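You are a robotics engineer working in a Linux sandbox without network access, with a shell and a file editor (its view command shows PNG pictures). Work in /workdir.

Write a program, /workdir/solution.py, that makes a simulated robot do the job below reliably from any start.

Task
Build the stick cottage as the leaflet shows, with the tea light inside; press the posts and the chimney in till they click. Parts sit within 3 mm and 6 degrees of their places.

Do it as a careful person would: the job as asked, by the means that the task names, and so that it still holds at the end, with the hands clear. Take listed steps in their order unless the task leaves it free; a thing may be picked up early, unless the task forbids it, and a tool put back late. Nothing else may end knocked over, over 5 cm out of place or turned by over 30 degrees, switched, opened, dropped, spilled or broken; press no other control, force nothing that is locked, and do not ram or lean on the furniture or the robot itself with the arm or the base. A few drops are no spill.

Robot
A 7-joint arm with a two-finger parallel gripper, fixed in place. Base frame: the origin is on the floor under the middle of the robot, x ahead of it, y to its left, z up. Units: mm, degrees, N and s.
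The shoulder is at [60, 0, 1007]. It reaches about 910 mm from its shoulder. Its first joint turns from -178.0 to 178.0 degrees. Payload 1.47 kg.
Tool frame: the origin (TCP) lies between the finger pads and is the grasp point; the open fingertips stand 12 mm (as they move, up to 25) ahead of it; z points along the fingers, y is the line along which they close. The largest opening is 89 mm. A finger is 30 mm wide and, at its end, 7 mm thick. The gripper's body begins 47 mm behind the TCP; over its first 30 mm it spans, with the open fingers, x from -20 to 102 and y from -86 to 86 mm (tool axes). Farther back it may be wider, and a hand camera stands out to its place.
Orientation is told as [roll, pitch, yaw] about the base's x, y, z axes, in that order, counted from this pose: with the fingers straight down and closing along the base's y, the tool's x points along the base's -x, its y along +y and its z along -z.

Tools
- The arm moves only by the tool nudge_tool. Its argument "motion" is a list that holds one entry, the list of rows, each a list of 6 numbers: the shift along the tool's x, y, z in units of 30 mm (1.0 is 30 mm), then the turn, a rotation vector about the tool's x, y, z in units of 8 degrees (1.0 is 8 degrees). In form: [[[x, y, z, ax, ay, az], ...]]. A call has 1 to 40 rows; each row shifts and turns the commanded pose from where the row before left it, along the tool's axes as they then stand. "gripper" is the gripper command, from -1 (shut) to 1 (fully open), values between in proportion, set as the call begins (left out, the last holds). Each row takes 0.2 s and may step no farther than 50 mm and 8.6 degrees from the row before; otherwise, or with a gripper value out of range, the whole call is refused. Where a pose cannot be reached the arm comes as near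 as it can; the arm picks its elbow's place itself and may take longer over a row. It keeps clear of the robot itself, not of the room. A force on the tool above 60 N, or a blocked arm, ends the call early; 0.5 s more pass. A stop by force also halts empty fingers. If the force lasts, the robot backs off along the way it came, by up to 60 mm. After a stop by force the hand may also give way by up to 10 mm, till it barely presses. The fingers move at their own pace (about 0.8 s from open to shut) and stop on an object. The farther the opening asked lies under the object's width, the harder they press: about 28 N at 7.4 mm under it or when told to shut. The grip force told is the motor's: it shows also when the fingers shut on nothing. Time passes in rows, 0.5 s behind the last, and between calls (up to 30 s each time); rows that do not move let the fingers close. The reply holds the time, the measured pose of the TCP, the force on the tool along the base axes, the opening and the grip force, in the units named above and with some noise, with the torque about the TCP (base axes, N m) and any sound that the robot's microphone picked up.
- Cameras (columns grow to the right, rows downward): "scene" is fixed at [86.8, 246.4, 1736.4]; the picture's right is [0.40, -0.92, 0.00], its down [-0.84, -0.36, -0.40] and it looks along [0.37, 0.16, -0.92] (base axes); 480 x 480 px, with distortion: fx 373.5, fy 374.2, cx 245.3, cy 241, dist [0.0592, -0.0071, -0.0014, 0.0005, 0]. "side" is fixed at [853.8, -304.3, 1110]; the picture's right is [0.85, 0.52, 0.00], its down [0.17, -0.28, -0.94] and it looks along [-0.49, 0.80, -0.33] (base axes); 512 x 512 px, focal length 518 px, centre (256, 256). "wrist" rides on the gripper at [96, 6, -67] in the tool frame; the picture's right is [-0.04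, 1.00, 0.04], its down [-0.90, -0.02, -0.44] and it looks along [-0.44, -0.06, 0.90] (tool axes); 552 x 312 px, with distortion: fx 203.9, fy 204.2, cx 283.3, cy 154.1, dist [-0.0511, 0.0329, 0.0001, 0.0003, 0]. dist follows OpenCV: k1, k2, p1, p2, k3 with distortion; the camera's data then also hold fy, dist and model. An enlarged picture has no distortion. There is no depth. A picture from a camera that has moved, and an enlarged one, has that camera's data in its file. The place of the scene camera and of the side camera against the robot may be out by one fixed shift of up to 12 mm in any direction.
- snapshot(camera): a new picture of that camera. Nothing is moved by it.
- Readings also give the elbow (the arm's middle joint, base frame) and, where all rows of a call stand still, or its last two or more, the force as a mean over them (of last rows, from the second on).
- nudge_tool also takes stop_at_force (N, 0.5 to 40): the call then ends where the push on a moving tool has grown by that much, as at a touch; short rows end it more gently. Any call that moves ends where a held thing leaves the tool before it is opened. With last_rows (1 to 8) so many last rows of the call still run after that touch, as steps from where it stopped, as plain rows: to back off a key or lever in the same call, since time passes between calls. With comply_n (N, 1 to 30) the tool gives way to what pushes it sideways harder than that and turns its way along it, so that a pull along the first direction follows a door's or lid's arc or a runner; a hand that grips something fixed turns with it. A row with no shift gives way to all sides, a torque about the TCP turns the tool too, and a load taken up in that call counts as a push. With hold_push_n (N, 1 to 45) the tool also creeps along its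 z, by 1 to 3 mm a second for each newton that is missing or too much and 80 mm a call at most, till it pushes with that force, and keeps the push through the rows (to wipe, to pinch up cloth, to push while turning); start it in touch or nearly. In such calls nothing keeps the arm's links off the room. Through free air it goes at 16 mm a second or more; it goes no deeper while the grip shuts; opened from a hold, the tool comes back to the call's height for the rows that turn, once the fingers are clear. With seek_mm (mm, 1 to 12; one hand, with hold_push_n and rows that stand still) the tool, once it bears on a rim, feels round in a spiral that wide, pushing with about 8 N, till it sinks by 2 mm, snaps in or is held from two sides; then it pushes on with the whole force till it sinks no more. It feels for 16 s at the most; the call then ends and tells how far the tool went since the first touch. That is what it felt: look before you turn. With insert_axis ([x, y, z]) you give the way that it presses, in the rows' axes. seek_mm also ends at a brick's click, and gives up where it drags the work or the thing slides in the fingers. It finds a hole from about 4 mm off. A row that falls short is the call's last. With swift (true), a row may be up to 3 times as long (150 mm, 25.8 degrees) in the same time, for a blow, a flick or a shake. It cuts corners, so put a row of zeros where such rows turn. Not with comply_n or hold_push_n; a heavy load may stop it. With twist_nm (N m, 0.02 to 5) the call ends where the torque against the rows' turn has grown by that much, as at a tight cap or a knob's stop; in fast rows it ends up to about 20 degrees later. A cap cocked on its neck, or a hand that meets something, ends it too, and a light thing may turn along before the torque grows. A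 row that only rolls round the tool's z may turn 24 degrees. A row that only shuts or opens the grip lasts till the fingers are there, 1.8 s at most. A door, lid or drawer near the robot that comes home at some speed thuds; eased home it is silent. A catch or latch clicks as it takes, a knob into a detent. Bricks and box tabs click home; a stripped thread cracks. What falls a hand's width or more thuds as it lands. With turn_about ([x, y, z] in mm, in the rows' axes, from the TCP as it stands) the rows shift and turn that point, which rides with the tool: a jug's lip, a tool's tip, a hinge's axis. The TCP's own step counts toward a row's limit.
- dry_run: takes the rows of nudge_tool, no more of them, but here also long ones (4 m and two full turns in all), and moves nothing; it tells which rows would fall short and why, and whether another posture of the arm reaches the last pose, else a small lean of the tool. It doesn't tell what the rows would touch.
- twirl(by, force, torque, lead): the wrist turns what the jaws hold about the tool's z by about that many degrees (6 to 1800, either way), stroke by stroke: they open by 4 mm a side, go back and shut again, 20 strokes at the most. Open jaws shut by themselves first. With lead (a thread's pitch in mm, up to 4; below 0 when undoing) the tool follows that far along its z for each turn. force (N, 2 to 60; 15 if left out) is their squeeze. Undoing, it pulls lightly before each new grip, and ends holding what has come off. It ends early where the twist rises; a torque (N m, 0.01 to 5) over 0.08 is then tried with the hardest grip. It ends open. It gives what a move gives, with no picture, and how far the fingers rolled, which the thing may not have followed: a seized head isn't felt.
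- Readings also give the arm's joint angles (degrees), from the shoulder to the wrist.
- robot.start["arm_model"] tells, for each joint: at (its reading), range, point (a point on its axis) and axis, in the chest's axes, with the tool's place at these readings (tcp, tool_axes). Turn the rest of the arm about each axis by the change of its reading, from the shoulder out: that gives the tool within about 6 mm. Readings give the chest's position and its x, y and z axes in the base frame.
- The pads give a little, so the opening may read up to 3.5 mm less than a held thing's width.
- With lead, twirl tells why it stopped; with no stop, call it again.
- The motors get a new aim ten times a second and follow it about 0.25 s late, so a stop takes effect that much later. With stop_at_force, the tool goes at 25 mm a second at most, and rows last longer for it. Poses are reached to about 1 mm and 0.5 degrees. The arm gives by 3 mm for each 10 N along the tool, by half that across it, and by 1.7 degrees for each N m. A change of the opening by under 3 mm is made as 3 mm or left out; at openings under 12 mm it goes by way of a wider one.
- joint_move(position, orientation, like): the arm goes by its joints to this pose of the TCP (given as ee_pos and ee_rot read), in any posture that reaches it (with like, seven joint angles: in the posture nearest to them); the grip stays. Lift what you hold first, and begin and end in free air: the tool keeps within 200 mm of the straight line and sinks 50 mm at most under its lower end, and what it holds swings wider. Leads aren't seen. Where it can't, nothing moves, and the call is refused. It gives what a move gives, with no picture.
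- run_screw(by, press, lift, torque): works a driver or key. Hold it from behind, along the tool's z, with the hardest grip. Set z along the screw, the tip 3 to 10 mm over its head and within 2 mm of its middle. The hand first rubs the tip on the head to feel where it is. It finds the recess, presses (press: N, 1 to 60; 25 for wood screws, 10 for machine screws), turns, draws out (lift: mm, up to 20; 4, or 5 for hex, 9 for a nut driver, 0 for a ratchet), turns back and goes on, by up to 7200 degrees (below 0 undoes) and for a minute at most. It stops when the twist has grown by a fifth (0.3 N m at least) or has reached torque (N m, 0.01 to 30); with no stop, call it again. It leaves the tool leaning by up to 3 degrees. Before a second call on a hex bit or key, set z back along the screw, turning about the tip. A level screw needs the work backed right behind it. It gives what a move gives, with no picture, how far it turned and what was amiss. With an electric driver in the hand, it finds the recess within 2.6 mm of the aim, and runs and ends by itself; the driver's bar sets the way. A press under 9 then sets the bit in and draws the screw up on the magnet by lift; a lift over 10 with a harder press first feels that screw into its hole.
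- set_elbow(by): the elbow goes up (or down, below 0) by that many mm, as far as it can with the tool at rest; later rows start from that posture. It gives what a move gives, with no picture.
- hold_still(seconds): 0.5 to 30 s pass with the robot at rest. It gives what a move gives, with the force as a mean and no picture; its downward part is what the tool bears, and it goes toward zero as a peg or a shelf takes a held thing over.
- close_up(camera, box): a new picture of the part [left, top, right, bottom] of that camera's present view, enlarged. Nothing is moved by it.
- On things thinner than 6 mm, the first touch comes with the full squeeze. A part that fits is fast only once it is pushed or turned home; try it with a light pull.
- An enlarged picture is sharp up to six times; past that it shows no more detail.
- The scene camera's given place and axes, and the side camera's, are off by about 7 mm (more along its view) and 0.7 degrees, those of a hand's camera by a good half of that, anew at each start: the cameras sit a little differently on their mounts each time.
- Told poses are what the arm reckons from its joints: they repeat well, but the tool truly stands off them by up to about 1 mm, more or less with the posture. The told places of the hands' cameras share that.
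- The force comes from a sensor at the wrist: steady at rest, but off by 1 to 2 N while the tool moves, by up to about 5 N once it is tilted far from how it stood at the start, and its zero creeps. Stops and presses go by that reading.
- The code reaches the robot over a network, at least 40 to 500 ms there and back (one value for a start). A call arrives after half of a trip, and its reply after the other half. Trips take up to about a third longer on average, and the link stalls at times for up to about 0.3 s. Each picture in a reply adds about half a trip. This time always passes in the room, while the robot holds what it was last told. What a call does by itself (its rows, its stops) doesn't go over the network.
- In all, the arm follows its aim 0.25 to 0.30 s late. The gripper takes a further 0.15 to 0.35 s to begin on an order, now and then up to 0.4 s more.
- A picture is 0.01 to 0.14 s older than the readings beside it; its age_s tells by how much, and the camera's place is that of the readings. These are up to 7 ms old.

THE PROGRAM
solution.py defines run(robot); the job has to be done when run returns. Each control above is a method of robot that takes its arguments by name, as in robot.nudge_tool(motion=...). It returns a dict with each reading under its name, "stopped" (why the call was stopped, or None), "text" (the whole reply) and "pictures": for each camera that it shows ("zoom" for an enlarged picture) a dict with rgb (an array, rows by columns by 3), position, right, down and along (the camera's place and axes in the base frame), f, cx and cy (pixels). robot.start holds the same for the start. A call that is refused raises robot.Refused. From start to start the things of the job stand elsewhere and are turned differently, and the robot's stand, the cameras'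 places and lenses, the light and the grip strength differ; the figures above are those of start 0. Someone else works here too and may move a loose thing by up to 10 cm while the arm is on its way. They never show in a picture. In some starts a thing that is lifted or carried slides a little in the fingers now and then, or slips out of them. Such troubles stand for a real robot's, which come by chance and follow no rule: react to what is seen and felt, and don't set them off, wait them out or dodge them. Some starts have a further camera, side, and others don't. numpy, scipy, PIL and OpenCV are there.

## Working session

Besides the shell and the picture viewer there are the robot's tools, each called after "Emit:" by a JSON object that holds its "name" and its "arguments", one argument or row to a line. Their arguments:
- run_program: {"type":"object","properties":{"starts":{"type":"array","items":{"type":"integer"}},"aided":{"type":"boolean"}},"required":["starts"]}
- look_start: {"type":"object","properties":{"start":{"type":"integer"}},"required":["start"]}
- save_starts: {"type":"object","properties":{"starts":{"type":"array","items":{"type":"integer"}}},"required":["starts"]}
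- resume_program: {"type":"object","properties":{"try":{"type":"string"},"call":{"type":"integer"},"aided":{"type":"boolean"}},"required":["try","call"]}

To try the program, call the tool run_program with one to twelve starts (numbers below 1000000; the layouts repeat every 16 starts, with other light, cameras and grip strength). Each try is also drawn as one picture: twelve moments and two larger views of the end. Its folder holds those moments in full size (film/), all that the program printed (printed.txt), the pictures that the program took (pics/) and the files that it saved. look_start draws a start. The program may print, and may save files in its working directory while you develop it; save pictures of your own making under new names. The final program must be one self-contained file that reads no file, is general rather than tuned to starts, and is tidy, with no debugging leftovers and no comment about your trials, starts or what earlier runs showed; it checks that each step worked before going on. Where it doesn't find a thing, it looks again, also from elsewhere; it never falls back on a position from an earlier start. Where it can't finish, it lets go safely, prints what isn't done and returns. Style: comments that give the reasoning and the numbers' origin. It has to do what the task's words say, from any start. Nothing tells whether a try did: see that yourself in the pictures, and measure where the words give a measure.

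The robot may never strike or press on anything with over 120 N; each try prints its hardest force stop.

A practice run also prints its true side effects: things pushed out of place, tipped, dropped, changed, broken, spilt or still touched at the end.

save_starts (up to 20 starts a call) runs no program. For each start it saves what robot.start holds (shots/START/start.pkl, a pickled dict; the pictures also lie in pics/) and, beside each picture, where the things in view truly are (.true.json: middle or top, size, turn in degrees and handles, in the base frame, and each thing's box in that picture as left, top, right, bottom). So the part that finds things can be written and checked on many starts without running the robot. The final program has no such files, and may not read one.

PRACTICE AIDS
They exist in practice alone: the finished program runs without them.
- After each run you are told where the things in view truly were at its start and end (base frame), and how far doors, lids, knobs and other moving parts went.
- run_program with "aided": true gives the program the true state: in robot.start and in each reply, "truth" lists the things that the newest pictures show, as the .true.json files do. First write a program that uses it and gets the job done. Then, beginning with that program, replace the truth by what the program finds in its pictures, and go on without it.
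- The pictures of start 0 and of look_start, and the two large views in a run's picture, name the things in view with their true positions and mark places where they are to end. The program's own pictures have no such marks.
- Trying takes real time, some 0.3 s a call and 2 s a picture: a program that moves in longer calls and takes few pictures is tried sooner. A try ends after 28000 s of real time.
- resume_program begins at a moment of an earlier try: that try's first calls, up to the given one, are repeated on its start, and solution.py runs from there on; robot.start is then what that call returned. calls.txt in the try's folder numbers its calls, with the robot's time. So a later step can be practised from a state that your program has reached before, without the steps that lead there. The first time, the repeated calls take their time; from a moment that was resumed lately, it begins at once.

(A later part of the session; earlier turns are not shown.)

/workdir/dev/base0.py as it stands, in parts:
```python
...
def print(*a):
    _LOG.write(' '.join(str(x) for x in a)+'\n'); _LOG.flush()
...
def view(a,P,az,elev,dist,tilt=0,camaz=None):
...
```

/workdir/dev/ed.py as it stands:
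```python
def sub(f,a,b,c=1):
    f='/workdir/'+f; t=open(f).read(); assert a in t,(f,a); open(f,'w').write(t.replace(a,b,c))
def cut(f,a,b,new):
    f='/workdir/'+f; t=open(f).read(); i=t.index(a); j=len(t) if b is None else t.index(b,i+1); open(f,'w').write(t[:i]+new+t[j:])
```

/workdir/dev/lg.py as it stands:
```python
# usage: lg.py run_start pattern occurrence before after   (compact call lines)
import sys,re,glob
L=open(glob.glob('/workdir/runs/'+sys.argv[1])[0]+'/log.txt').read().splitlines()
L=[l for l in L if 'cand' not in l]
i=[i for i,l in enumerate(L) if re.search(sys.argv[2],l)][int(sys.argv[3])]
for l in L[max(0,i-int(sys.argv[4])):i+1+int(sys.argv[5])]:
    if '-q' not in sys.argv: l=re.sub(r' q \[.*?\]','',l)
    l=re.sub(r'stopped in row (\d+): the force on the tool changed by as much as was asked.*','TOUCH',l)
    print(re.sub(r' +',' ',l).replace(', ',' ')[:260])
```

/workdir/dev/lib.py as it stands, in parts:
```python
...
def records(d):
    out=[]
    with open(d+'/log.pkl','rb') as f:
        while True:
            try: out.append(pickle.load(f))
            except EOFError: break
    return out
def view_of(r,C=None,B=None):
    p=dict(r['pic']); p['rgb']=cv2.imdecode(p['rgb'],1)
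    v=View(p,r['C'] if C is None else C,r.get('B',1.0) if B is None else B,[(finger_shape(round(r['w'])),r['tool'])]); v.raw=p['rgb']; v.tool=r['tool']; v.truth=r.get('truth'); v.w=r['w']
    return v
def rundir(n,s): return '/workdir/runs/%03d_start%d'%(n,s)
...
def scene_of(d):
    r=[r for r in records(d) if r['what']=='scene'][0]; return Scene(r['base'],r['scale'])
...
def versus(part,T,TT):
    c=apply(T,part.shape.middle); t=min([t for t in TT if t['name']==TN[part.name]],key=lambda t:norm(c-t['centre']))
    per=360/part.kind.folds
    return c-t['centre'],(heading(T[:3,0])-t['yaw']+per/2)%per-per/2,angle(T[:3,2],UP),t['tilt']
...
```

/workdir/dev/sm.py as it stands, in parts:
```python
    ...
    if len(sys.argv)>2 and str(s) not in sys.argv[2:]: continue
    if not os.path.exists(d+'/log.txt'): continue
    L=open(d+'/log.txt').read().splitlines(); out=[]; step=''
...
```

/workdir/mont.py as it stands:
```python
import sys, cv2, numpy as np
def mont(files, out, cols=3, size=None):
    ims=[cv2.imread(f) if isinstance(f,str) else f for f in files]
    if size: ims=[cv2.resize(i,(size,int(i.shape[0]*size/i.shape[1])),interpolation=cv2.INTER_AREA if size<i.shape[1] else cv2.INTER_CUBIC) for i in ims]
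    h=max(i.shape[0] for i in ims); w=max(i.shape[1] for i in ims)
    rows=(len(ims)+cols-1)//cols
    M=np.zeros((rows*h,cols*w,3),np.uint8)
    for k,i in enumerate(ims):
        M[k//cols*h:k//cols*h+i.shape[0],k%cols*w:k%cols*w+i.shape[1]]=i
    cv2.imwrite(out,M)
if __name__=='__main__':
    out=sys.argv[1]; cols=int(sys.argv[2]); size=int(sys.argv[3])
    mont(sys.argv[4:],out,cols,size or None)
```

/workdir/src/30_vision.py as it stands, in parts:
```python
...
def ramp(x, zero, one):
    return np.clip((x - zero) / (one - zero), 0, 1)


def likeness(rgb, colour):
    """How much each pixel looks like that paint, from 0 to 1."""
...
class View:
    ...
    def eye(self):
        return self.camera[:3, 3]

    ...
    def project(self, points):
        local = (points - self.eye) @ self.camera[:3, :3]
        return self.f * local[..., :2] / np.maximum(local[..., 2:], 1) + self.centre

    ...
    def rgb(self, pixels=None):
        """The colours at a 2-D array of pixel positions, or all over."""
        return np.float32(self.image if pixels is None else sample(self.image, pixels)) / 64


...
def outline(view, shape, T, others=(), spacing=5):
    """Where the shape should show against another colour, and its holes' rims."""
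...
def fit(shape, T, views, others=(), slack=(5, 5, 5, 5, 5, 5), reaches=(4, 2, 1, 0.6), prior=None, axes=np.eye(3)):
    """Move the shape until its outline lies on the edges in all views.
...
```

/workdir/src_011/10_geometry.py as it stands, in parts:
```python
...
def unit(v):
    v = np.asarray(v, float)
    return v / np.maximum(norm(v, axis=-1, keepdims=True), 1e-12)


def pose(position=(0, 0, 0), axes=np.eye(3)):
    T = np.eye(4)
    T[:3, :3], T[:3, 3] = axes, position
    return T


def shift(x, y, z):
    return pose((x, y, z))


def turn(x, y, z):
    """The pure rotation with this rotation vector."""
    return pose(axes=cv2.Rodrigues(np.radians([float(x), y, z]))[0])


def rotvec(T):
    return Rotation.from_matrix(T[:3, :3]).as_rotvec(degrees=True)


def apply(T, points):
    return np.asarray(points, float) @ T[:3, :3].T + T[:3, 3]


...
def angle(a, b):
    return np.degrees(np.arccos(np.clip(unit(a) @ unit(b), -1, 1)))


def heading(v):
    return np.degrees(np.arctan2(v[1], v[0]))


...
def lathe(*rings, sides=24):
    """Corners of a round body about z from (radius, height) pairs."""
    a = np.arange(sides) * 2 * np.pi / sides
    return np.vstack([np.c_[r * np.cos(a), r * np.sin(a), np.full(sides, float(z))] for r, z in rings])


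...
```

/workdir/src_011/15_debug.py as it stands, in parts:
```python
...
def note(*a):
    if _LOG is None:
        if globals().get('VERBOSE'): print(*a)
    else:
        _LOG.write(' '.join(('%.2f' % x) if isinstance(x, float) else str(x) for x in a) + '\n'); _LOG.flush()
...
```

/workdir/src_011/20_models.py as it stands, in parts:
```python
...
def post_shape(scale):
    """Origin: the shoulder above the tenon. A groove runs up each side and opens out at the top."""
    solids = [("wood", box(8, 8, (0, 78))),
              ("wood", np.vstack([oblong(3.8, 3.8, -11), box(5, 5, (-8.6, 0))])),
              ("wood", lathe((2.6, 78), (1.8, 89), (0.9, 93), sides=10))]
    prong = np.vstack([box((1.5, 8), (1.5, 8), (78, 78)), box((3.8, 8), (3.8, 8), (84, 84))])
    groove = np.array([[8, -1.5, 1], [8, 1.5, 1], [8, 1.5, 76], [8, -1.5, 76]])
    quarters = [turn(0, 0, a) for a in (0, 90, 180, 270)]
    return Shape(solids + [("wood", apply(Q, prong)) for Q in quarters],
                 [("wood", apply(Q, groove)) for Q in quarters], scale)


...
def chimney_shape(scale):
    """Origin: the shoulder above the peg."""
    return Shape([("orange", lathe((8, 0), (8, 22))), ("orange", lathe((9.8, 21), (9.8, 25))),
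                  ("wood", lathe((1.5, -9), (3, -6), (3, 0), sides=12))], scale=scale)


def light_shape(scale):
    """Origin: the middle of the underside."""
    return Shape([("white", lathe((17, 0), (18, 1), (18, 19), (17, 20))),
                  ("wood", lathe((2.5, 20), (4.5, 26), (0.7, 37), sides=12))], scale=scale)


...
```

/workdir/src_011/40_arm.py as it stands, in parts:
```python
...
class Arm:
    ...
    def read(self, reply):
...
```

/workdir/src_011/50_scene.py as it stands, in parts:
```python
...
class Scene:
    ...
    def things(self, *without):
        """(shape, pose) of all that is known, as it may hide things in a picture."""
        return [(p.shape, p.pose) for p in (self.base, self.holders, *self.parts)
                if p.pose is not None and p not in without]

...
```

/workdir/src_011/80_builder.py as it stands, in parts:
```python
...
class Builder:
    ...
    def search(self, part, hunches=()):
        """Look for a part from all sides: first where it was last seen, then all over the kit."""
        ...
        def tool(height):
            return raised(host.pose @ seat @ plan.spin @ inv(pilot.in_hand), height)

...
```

View /workdir/v/show.png

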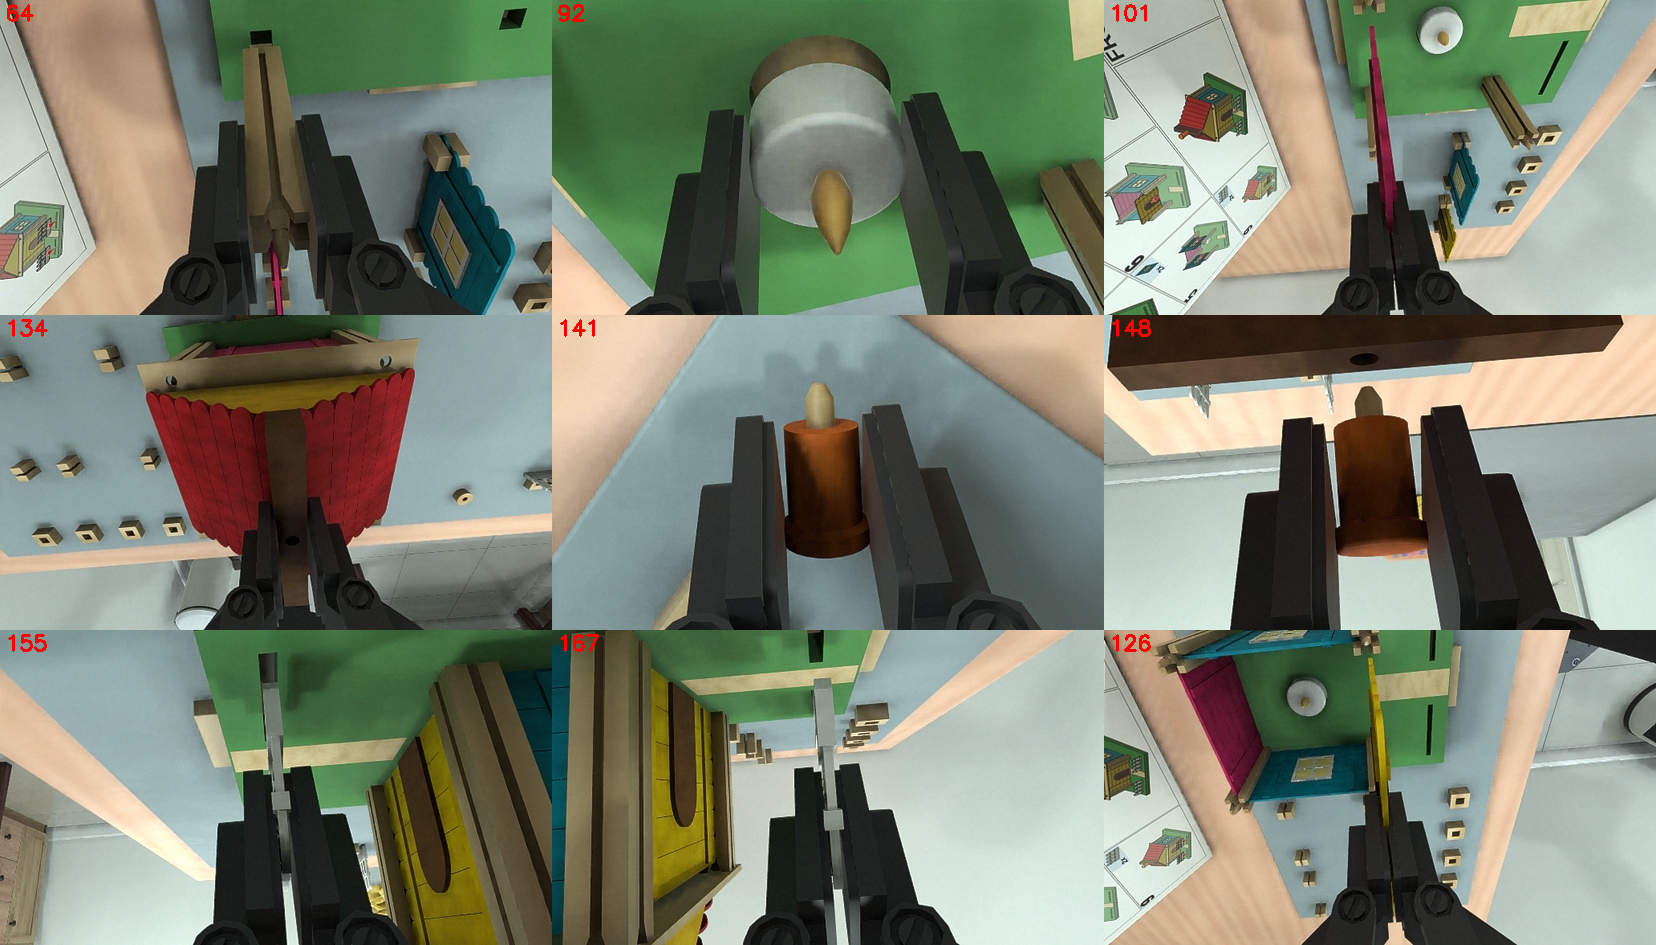

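```bash
cd /workdir && export OMP_NUM_THREADS=1 OPENBLAS_NUM_THREADS=1 && cat >> src/30_vision.py <<'E'
def slide_on_pads(view, shape, tool, in_hand, others):
    """The shift and turn in the plane of the pads (tool frame) that best explains where a held part shows.

    The camera lies in that plane, so only the short edges that cross it tell anything, and they leave a slide
    along the line of sight open. All slides are tried, and of those that fit about as well the least is taken."""
    line = outline(view, shape, tool @ in_hand, others, spacing=1.5)
    points = apply(in_hand, line.points)
    way = unit(view.project(apply(tool, points + EX)) - view.project(apply(tool, points)))
    telling = np.flatnonzero(np.abs(np.sum(way * line.normals, axis=1)) > 0.6)
    telling = telling[~line.rims[telling]][::len(telling) // 120 + 1]
    steps = np.arange(-9, 9.1, 0.5)
    shifts = np.array([(x, 0, z) for x in steps for z in steps])
    on_pads, best, highest = shift(0, 0, 16), np.eye(4), -np.inf
    for by in (0, *np.outer((1, -1), (0.7, 1.4, 2.1, 3, 4, 5, 6, 8, 10, 13)).ravel()):
        turned, evidence = on_pads @ turn(0, by, 0) @ inv(on_pads), np.zeros(len(shifts))
        for colour in set(line.colours[telling]):
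            rows = telling[line.colours[telling] == colour]
            pixels = cv2.perspectiveTransform(apply(turned, points[rows]) + shifts[:, None], view.matrix @ tool)
            inner, outer = (view.rgb(pixels + side * line.normals[rows]) for side in (-1.5, 1.5))
            contrast = norm(inner - outer, axis=2) / (norm(inner + outer, axis=2) / 2 + 30)
            paint = likeness(inner, colour) * (1 - 0.75 * likeness(outer, colour))
            evidence += np.sum(contrast / (contrast + 0.12) * (0.25 + 0.75 * paint), axis=1) / len(telling)
        merit = evidence - 0.025 * norm(shifts, axis=1) - 0.05 * np.sqrt(abs(by))
        if merit.max() > highest:
            best, highest = pose(shifts[merit.argmax()]) @ turned, merit.max()
    note('   evidence', float(highest))  #DBG
    return best


E
cat > dev/slide.py <<'E'
import sys; sys.path.insert(0,'/workdir/dev')
import lib
from lib import *
rnd=np.random.default_rng(1); errs={}
for d in sorted(glob.glob('/workdir/runs/%03d_start*'%int(sys.argv[1])),key=lambda d:int(d.split('start')[1])):
    try: sc=scene_of(d)
    except Exception: continue
    out=[]; R=records(d); P=[r for r in R if r['what']=='pic']; H=None
    for r in R:
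        if r['what']=='plan': H=None; n=0
        if r['what']!='hold' or n>1: continue
        n+=1; p=P[r['at']-1]; part=sc.parts[r['index']]; v=view_of(p); tool=p['tool']
        for q,T in zip(sc.parts,r['poses']): q.pose=T
        if H is None: H=r['H']
        e,y,tl,tt=versus(part,tool@H,p['truth']); e=-e@tool[:3,:3]
        def est(H):
            T,sh=fit(part.shape,tool@H,[v],sc.things(part),(.05,.5,.05,1.5,.05,1.5),(2,1,.6),axes=tool[:3,:3]); H1=inv(tool)@T
            S=slide_on_pads(v,part.shape,tool,H1,sc.things(part)); return S@H1,S
        t0=time.time(); H1,S=est(H); dt=time.time()-t0; m=apply(H1,part.shape.middle)-apply(H,part.shape.middle)
        if np.abs(m).max()>.9 or np.abs(e).max()>1.6 or abs(rotvec(S)[1])>.1: out.append('%s#%d %.1f,%.1f,r%.1f (%.1f,%.1f)'%(part.name[:2],p['n'],m[0],m[2],rotvec(S)[1],e[0],e[2]))
        H2,_=est(shift(rnd.normal()*2.5,0,rnd.normal()*2.5)@shift(0,0,16)@turn(0,rnd.normal()*1.5,0)@shift(0,0,-16)@H1)
        tip=np.array([0,0,part.shape.low[2]]); dd=apply(tool@H2,tip)-apply(tool@H1,tip); errs.setdefault(part.name[:2],[]).append((norm(dd[:2]),abs(dd[2]),gap(H1,H2)[1]))
    print(d.split('start')[1],'|'.join(out))
for k,e in errs.items(): print(k,len(e),np.median(e,0),np.max(e,0))
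print(dt)
E
python3 dev/slide.py 11
```

```text
0 po#98 0.2,1.0,r-2.1 (-0.2,-0.8)|po#99 -0.3,-0.0,r-0.7 (-0.7,-0.2)|po#105 -0.5,1.0,r0.0 (0.5,0.4)|te#119 -0.5,1.0,r0.0 (1.1,-2.2)|te#120 -1.0,1.5,r0.0 (1.3,-1.8)|pl#132 -0.3,-0.4,r-0.7 (0.2,-1.0)|wi#140 -1.5,1.5,r0.0 (-0.1,-0.8)
2 
4 po#77 -1.0,0.5,r0.0 (-0.2,-1.1)|po#84 -1.0,1.0,r0.0 (-0.0,-0.8)|po#85 -1.0,1.0,r0.0 (0.5,-0.3)|te#91 -1.5,1.0,r0.0 (-0.3,-0.9)|te#92 -1.0,1.0,r0.0 (-0.2,-1.3)
5 po#63 -1.5,0.5,r0.0 (0.1,-0.5)|po#64 -1.0,0.5,r0.0 (0.6,0.0)|po#70 -0.5,2.0,r0.0 (0.9,1.2)|po#71 0.0,1.0,r0.0 (1.6,0.7)|po#77 -0.3,1.5,r-2.1 (-1.0,-0.5)|po#78 -0.5,2.0,r-1.4 (-1.2,-0.2)|po#84 -0.5,1.0,r0.0 (0.7,-0.1)|te#91 -1.5,3.5,r0.0 (0.8,0.7)|te#92 -1.5,3.5,r0.0 (0.7,1.1)|pl#101 0.5,-1.0,r0.0 (2.7,-1.0)|pl#102 0.5,-1.5,r0.0 (2.0,-1.1)|do#126 0.5,-1.0,r0.0 (1.9,-0.3)|do#127 0.5,-1.5,r0.0 (0.8,-0.4)|ro#134 -0.0,-1.0,r0.0 (-0.2,-1.0)|ch#140 -1.1,1.0,r-0.7 (-1.1,-0.6)|ch#141 -2.0,1.5,r0.0 (-1.0,-0.9)|ch#147 -0.3,0.1,r0.7 (-0.5,-1.1)|fe#167 1.0,-0.5,r0.0 (2.5,-1.2)|fe#168 1.0,-0.5,r0.0 (2.5,-0.8)
6 po#63 -1.3,1.0,r-0.7 (-1.5,1.4)|po#64 -1.5,2.5,r0.0 (-0.7,1.3)
7 
8 po#77 -1.5,1.0,r0.0 (-0.7,-0.1)|po#78 -1.1,2.5,r-1.4 (-0.8,-0.7)|po#84 -0.3,1.5,r-2.1 (-0.7,-0.3)|po#85 -0.8,2.0,r-2.1 (-0.4,0.0)|te#91 -2.0,1.5,r0.7 (0.6,-1.0)|te#92 -1.5,1.0,r0.0 (-0.1,-1.7)|pl#99 -1.0,0.5,r0.0 (0.6,0.0)|ro#126 -0.1,0.5,r0.7 (0.2,-0.2)|ro#127 -0.1,-0.5,r0.7 (0.3,-0.8)|ch#133 -1.5,0.5,r0.0 (-0.1,-0.5)|ch#134 -1.0,-0.0,r0.0 (-0.3,-0.3)
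9 po#85 -0.5,1.0,r0.0 (-0.4,-0.1)|po#92 -0.3,3.0,r-2.1 (-0.3,0.2)|po#93 -1.0,4.0,r-1.4 (-0.6,-0.1)|po#99 -1.0,1.0,r0.0 (-0.1,-0.3)|po#106 -1.0,1.0,r0.0 (-0.4,-0.3)|po#107 0.2,0.0,r-0.7 (0.1,-0.6)|te#113 -0.5,1.0,r0.0 (0.6,-1.7)
11 po#81 -0.8,0.5,r-0.7 (-0.4,-0.4)|po#82 -0.5,1.0,r0.0 (0.5,-0.4)|te#95 -1.5,2.0,r0.0 (0.8,-2.1)|te#96 -0.5,1.0,r0.0 (0.3,-1.9)
13 
14 po#63 -1.0,1.0,r0.0 (-0.4,-0.2)|po#70 -0.3,2.5,r-2.1 (-0.6,0.1)|po#71 -1.3,3.5,r-0.7 (-0.1,0.0)
15 po#67 -0.5,1.0,r0.0 (0.1,0.3)|po#99 -0.3,-0.5,r-0.7 (-0.7,-0.5)|po#100 -0.3,0.5,r-0.7 (-0.7,-0.3)|po#106 -0.5,0.0,r-1.4 (0.0,-0.9)|po#107 -1.5,1.5,r0.0 (-0.1,-0.4)|te#113 -2.0,1.0,r1.4 (0.3,-1.3)|te#114 -1.5,2.0,r0.0 (0.4,-0.7)
po 62 [0.43 0.94 0.66] [4.06 6.27 3.42]
te 14 [0.9  0.57 1.03] [1.54 1.24 2.52]
pl 8 [0.82 2.3  0.94] [2.04 7.26 1.83]
wi 10 [0.45 1.4  1.03] [1.73 3.51 1.58]
do 4 [0.41 0.7  0.37] [0.86 4.42 1.64]
ro 4 [0.16 0.09 0.35] [0.55 0.26 0.86]
ch 6 [0.36 0.49 0.65] [0.53 1.16 1.48]
fe 8 [0.85 0.83 1.69] [2.27 1.58 3.03]
0.2783048152923584
```

```bash
cd /workdir && export OMP_NUM_THREADS=1 OPENBLAS_NUM_THREADS=1 && cat > dev/ovh.py <<'E'
# overlay of the grasp-time estimate: run start:pic ...
import sys; sys.path.insert(0,'/workdir/dev')
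from lib import *
ims=[]
for a in sys.argv[2:]:
    s,n=map(int,a.split(':')); d=rundir(int(sys.argv[1]),s); sc=scene_of(d); R=records(d); P=[r for r in R if r['what']=='pic']
    for r in R:
        if r['what']=='plan': H=None
        if r['what']=='hold':
            if H is None: H=r['H']
            if r['at']-1==n: break
    p=P[n]; v=view_of(p); part=sc.parts[r['index']]; k=3
    im=cv2.resize(np.clip(v.rgb()*1.4,0,255).astype(np.uint8)[...,::-1],None,fx=k,fy=k,interpolation=cv2.INTER_CUBIC)
    o=outline(v,part.shape,p['tool']@H,[],spacing=3); px=(v.project(apply(p['tool']@H,o.points))+.5)*k-.5
    for q in px: cv2.circle(im,(int(round(q[0])),int(round(q[1]))),1,(255,0,0),-1)
    c=int(px[:,0].mean()); w=int(np.ptp(px[:,0])/2+25); ims.append(im[:,max(0,c-w):c+w])
cv2.imwrite('/workdir/v/show.png',np.hstack(ims))
E
python3 dev/ovh.py 11 4:91 14:70 9:92 8:133 5:101 5:167
```

```text
(no output)
```

View /workdir/v/show.png

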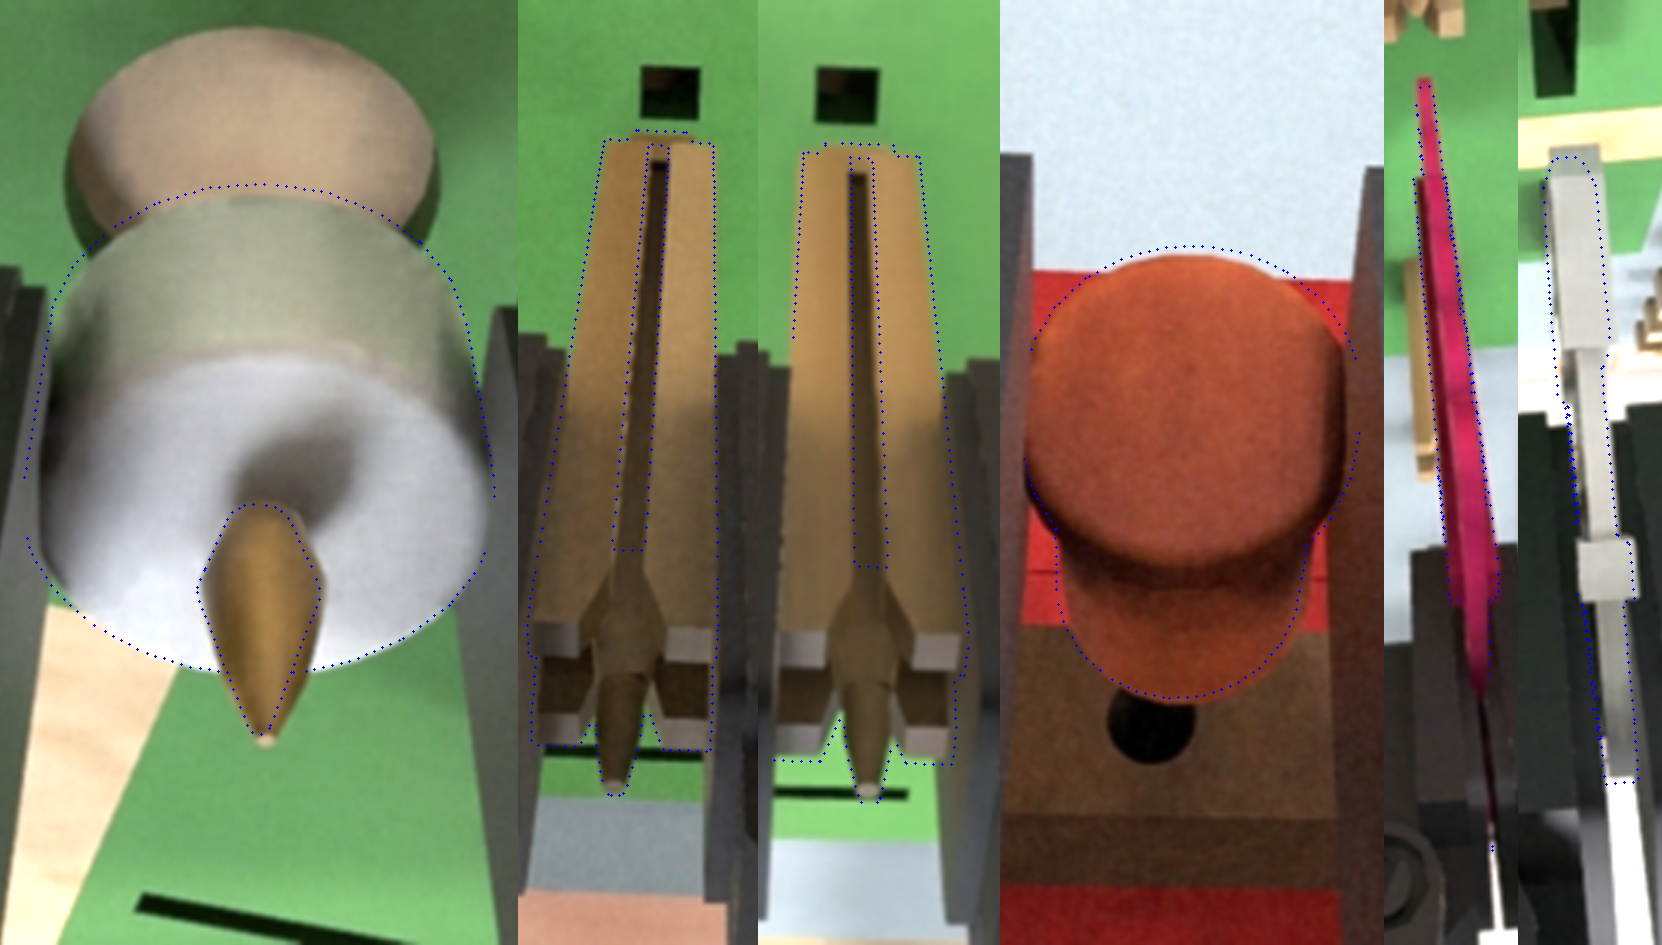

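```bash
cd /workdir && export OMP_NUM_THREADS=1 OPENBLAS_NUM_THREADS=1 && python3 - <<'E'
import re,glob,sys
for d in glob.glob('runs/011_start*'):
    L=open(d+'/log.txt').read().splitlines(); o=[]; w=None
    for l in L:
        if l.startswith('PLAN'): w=float(l.split()[-1]); n=l[5:7]
        m=re.search(r' w ([\d.]+) q',l)
        if m: cur=float(m.group(1))
        if l.startswith('hold') and w: o.append('%s%.1f'%(n,cur-w)); w=None
    print(d[9:],' '.join(o))
sys.path.insert(0,'dev')
from ed import *
f='src/30_vision.py'
cut(f,"            inner, outer = (view.rgb","        merit =",'''            within, inner, outer, beyond = (view.rgb(pixels + side * line.normals[rows]) for side in (-4, -2, 2, 4))
            contrast = norm(inner - outer, axis=2) / (norm(inner + outer, axis=2) / 2 + 30)
            paint = likeness(within, colour) * (1 - 0.75 * likeness(beyond, colour))
            evidence += np.sum(contrast / (contrast + 0.12) * (0.25 + 0.75 * paint), axis=1) / len(telling)
''')
f='src/20_models.py'
sub(f,"lathe((17, 0), (18, 1), (18, 19), (17, 20))","lathe((16.5, 0), (17.5, 1), (17.5, 19), (16.5, 20))")
sub(f,"(4.5, 26), (0.7, 37)","(4.5, 26), (3, 33), (0.7, 38)")
sub(f,"lathe((9.8, 21), (9.8, 25))","lathe((9.5, 21), (9.5, 25))")
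sub(f,"[[8, -1.5, 1], [8, 1.5, 1], [8, 1.5, 76], [8, -1.5, 76]]","[[8, -1.5, 4], [8, 1.5, 4], [8, 1.5, 78], [8, -1.5, 78]]")
E
python3 dev/slide.py 11
```

```text
start15 po-0.2 po-0.2 po-0.2 po-0.2 te-0.9
start8 po0.0 po0.0 po0.0 po0.0 te-1.0 pl-0.3 wi-0.3 wi1.2 do-0.3 ro0.0 ch0.3 fe0.1 fe0.1
start6 po-0.2
start7 
start11 po0.3 po0.3 po0.3 po0.3 te-1.4
start13 
start14 po0.2 po0.2
start5 po-0.3 po-0.3 po0.1 po-0.3 te-1.5 pl-0.2 wi-0.2 wi1.7 do-0.2 ro0.2 ch0.2 ch0.2 fe0.1 fe0.1
start4 po0.1 po0.1 po0.1 po0.1 te-1.1
start0 po0.2 po0.2 po0.2 po0.2 te-1.0 pl-0.4 wi-0.4
start2 
start9 po-0.3 po-0.3 po-0.3 po-0.3 te-1.0 pl-0.4
0 te#119 0.5,0.0,r0.0 (1.2,-1.7)
2 
4 
5 po#63 -1.0,-0.0,r0.0 (0.1,-0.5)|po#70 0.0,1.0,r0.0 (0.9,1.2)|te#91 1.0,1.5,r0.0 (0.8,1.1)|te#92 0.5,1.5,r0.0 (0.7,1.5)|pl#101 -0.0,-0.5,r0.0 (2.7,-1.0)|pl#102 -0.0,-1.0,r0.0 (2.0,-1.1)|do#126 -0.0,0.0,r0.0 (1.9,-0.3)|fe#167 1.0,-0.5,r0.0 (2.5,-1.2)|fe#168 1.0,-0.5,r0.0 (2.5,-0.8)
6 po#64 -0.5,1.5,r0.0 (-0.7,1.3)
7 
8 po#77 -1.0,0.5,r0.0 (-0.7,-0.1)|po#84 -0.0,1.5,r-1.4 (-0.7,-0.3)|po#85 -1.5,3.0,r0.0 (-0.4,0.0)|do#119 0.0,1.0,r0.0 (1.2,0.3)|ch#133 -0.1,-0.2,r-0.7 (-0.1,-0.5)|fe#141 -1.0,0.5,r0.0 (-0.3,-0.1)
9 po#92 0.2,2.5,r-2.1 (-0.3,0.2)|po#93 -0.0,3.0,r-1.4 (-0.6,-0.1)
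11 te#95 0.0,0.5,r0.0 (0.9,-1.7)
13 
14 po#70 0.2,2.0,r-2.1 (-0.6,0.1)|po#71 -0.6,2.5,r-1.4 (-0.1,0.0)
15 
po 62 [0.44 1.1  0.73] [4.57 7.34 3.42]
te 14 [0.62 0.35 0.98] [1.29 1.41 2.59]
pl 8 [1.01 2.33 1.23] [2.03 4.72 1.83]
wi 10 [0.43 0.61 0.62] [1.35 2.08 1.09]
do 4 [0.71 1.71 0.52] [1.31 3.49 0.77]
ro 4 [0.42 0.65 0.69] [0.89 0.86 1.18]
ch 6 [0.5  0.78 0.96] [0.84 1.39 1.64]
fe 8 [0.64 0.83 1.69] [1.59 1.55 3.04]
0.3509693145751953
```

```bash
cd /workdir && export OMP_NUM_THREADS=1 OPENBLAS_NUM_THREADS=1 && python3 - <<'E'
import sys; sys.path.insert(0,'dev')
from ed import *
f='src/30_vision.py'
sub(f,"(0.25 + 0.75 * paint), axis=1) / len(telling)","(0.5 + 0.5 * paint), axis=1) / (len(telling) + 5)")
sub(f,"0.025 * norm(shifts, axis=1) - 0.05 * np.sqrt(abs(by))","0.02 * norm(shifts, axis=1) - 0.05 * abs(by) ** 0.7")
E
python3 dev/slide.py 11 & python3 dev/lg.py 011_start0 'PLAN window' 1 0 12 | cut -c1-150; python3 - <<'E'
import sys; sys.path.insert(0,'dev')
from lib import *
for s in (0,4,5,6,7,8,9,11,13,14,15):
    P=pickle.load(open('st/11_%d.pkl'%s,'rb')); sc=scene_of(rundir(11,s)); K=inv(sc.kit); o=[]
    for p,T in zip(sc.parts,P):
        c=apply(K@T,(0,0,0))/sc.scale
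        if not any(norm(c[:2]-h[:2])<4 for h in p.kind.holders): o.append('%s(%.0f,%.0f,%.0f) y%.0f t%.0f'%(p.name[:2],*c,heading((K@T)[:3,0]),angle(T[:3,2],UP)))
    print(s,apply(K,(60,0,1007)).round(),' '.join(o))
E
wait
```

```text
PLAN window panel True 40.62 slant 21.39 0.02 askew 24.00 short 0 w 2.29
 .382 t678/807 [191.6 752.0 870.4] [21.4 0.3 -11.9] F [-0.5 0.8 0.4] w 19.80 
 pic 144
confirm [-0.18 -0.17 0.04 -0.72 0.15 0.37] 0.80
 shown 1.00
 .384 t680/809 [192.6 757.4 855.9] [20.7 0.5 -10.9] F [-0.6 0.2 -0.1] w 19.80 
 .385 t682/811 [195.4 771.5 819.3] [20.8 0.4 -10.9] F [-0.6 -0.1 1. ] w 19.80 
 pic 145
confirm [ 0.35 0.02 -0.22 -0.24 0.14 0.01] 0.79
 shown 0.99
 shown 0.98
 .387 t685/814 [194.6 768.9 819.2] [19.7 0.0 -10.9] F [-1.1 -4. 1.9] w 7.00 
 .388 t688/818 [195.2 768.7 819.3] [19.8 0.1 -11.1] F [-0.8 -0.8 1.2] w 19.80 
0 [  14. -590.  269.] ro(203,43,-0) y-87 t0 wi(-366,111,-1) y-154 t3 do(-343,-15,-0) y129 t0 ch(422,-123,8) y67 t90 te(-136,-165,-3) y-19 t13 po(-375,-118,11) y-89 t0 po(-258,-106,11) y-81 t0 fe(355,33,-0) y175 t0
4 [  36. -608.  275.] ro(215,49,0) y89 t0 do(-320,1,-0) y-82 t0 ch(414,-71,8) y147 t85 te(181,-63,-1) y-42 t1 po(-306,-132,11) y81 t0 fe(350,27,-0) y3 t1
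5 [  -1. -586.  272.] ro(223,43,-1) y-122 t0 ch(466,71,-2) y-14 t84 te(155,-59,-1) y-45 t1 po(-333,-138,11) y171 t0 fe(349,-77,-0) y0 t1 fe(363,27,-0) y1 t1
6 [  22. -586.  277.] ro(235,47,-0) y-76 t0 ch(422,-52,8) y101 t90 te(294,-170,-5) y-175 t19 po(-165,-144,11) y74 t0 po(-274,-136,11) y98 t0 po(-324,-125,11) y-85 t0 fe(343,-106,-0) y-172 t1
7 [ -97. -471.  266.] ro(209,54,-0) y71 t0 do(-345,-9,-1) y-137 t0 ch(94,-186,-1) y-94 t85 te(6,-163,-2) y-29 t27 po(-367,-132,11) y-162 t0 po(-200,-119,11) y-86 t0 fe(359,-8,0) y-177 t0 fe(352,-103,-0) y177 t1
8 [  42. -514.  263.] ro(224,51,-0) y7 t0 do(-347,-27,-0) y-136 t0 ch(327,47,8) y123 t85 te(427,-96,-2) y169 t0 fe(373,-7,-0) y174 t0
9 [  44. -592.  274.] ro(239,8,-0) y116 t0 do(-362,-9,-1) y109 t1 ch(-29,-179,-2) y156 t62 te(322,-155,-1) y-156 t1 po(-310,-132,11) y99 t0 po(-182,-132,11) y-15 t0 po(-194,-99,11) y-10 t0 fe(388,-102,-0) y4 t1
11 [  26. -598.  268.] ro(232,72,-0) y-17 t0 do(-334,6,-0) y25 t0 ch(211,-121,8) y51 t84 te(139,-168,-4) y102 t20 fe(348,-71,-1) y-162 t0 fe(374,22,0) y1 t1
13 [ -72. -440.  270.] ro(204,62,-0) y-176 t0 do(-364,9,-1) y64 t0 ch(274,-155,8) y-99 t87 te(215,-145,-1) y94 t1 po(-140,-126,12) y170 t0 po(-198,-109,11) y-105 t0 fe(349,-6,-0) y173 t1
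14 [  53. -445.  260.] ro(220,76,-1) y109 t0 do(-352,-25,-1) y41 t0 ch(403,-128,7) y-71 t85 te(250,-45,-2) y150 t0
15 [ -86. -601.  264.] ro(238,-1,-0) y-97 t0 wi(-183,-0,-1) y158 t2 do(-369,-7,0) y-81 t0 ch(481,-66,-2) y19 t85 te(149,-134,-1) y-153 t1 po(-135,-128,11) y-98 t0 po(-375,-114,11) y-73 t0 fe(372,-17,-0) y3 t1 fe(344,-108,-0) y164 t1
0 te#119 0.5,0.0,r0.0 (1.2,-1.7)
2 
4 
5 po#63 -1.0,-0.0,r0.0 (0.1,-0.5)|po#70 0.0,1.0,r0.0 (0.9,1.2)|te#91 1.0,1.5,r0.0 (0.8,1.1)|te#92 0.5,1.5,r0.0 (0.7,1.5)|pl#101 0.5,-1.0,r0.0 (2.7,-1.0)|pl#102 0.5,-1.5,r0.0 (2.0,-1.1)|do#126 -0.0,0.0,r0.0 (1.9,-0.3)|fe#167 1.0,-0.5,r0.0 (2.5,-1.2)|fe#168 1.0,-0.5,r0.0 (2.5,-0.8)
6 po#64 -0.5,1.5,r0.0 (-0.7,1.3)
7 
8 po#77 -1.0,0.5,r0.0 (-0.7,-0.1)|po#84 -0.0,1.5,r-1.4 (-0.7,-0.3)|fe#141 -1.0,0.5,r0.0 (-0.3,-0.1)
9 po#92 -0.5,3.5,r-1.4 (-0.3,0.2)|po#93 -2.0,5.0,r0.0 (-0.6,-0.1)
11 te#95 0.0,0.5,r0.0 (0.9,-1.7)
13 
14 po#71 -1.5,4.0,r0.0 (-0.1,0.0)
15 
po 62 [0.52 1.07 0.74] [4.57 7.34 3.42]
te 14 [0.49 0.26 0.98] [1.29 1.41 2.59]
pl 8 [1.15 2.54 0.72] [2.03 4.74 2.27]
wi 10 [0.79 1.22 0.82] [2.08 2.24 2.75]
do 4 [0.86 1.71 0.71] [1.31 3.49 1.07]
ro 4 [0.57 0.63 0.7 ] [0.89 0.86 1.18]
ch 6 [0.2  0.47 0.92] [0.84 1.17 1.64]
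fe 8 [0.64 0.81 1.73] [1.59 1.28 3.04]
0.3484058380126953
```

```bash
cd /workdir && export OMP_NUM_THREADS=1 OPENBLAS_NUM_THREADS=1 && python3 - <<'E'
import sys; sys.path.insert(0,'dev')
from ed import *
f='src/30_vision.py'
cut(f,"            within, inner, outer","        merit =",'''            deep, within, inner, outer, beyond = (view.rgb(pixels + k * line.normals[rows]) for k in (-13, -4, -2, 2, 4))
            contrast = norm(inner - outer, axis=2) / (norm(inner + outer, axis=2) / 2 + 30)
            # A face that gleams looks grey; then the paint has to show farther in.
            gleam = ramp(within.min(2) / (within.max(2) + 1), 0.6, 0.75) * likeness(deep, colour)
            paint = np.maximum(likeness(within, colour), 0.85 * gleam) * (1 - 0.75 * likeness(beyond, colour))
            evidence += np.sum(contrast / (contrast + 0.08) * (0.25 + 0.75 * paint), axis=1) / (len(telling) + 5)
''')
E
python3 dev/slide.py 11
```

```text
0 te#119 0.5,0.0,r0.0 (1.2,-1.7)
2 
4 
5 po#63 -1.0,-0.0,r0.0 (0.1,-0.5)|po#70 0.0,1.0,r0.0 (0.9,1.2)|po#85 -1.0,0.5,r0.0 (1.4,0.5)|te#91 1.0,1.5,r0.0 (0.8,1.1)|te#92 0.5,1.5,r0.0 (0.7,1.5)|pl#101 -0.0,-0.5,r0.0 (2.7,-1.0)|pl#102 -0.0,-1.0,r0.0 (2.0,-1.1)|wi#120 0.5,-1.0,r0.0 (0.8,-1.1)|do#126 -0.0,0.0,r0.0 (1.9,-0.3)|fe#167 1.0,-0.5,r0.0 (2.5,-1.2)|fe#168 1.0,-0.5,r0.0 (2.5,-0.8)
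6 po#64 -0.5,1.5,r0.0 (-0.7,1.3)
7 
8 po#77 -1.0,0.5,r0.0 (-0.7,-0.1)|do#119 0.0,1.0,r0.0 (1.2,0.3)|ch#133 -0.1,-0.2,r-0.7 (-0.1,-0.5)|ch#134 0.5,-1.0,r0.0 (-0.3,-0.3)
9 po#92 -0.5,1.0,r0.0 (-0.3,0.2)|po#93 0.0,1.0,r0.0 (-0.6,-0.1)
11 te#95 0.0,0.5,r0.0 (0.9,-1.7)
13 
14 
15 
po 62 [0.47 1.07 0.78] [4.57 7.34 3.42]
te 14 [0.55 0.33 0.98] [1.29 1.41 2.59]
pl 8 [1.28 2.47 1.15] [3.44 4.38 3.69]
wi 10 [0.7  0.86 0.82] [1.61 2.74 2.75]
do 4 [0.6  2.12 1.29] [1.13 3.94 1.63]
ro 4 [0.57 0.5  0.77] [0.89 0.76 1.18]
ch 6 [0.44 0.84 0.96] [0.84 1.5  1.64]
fe 8 [0.59 0.91 1.73] [1.59 1.65 3.03]
0.5776782035827637
```

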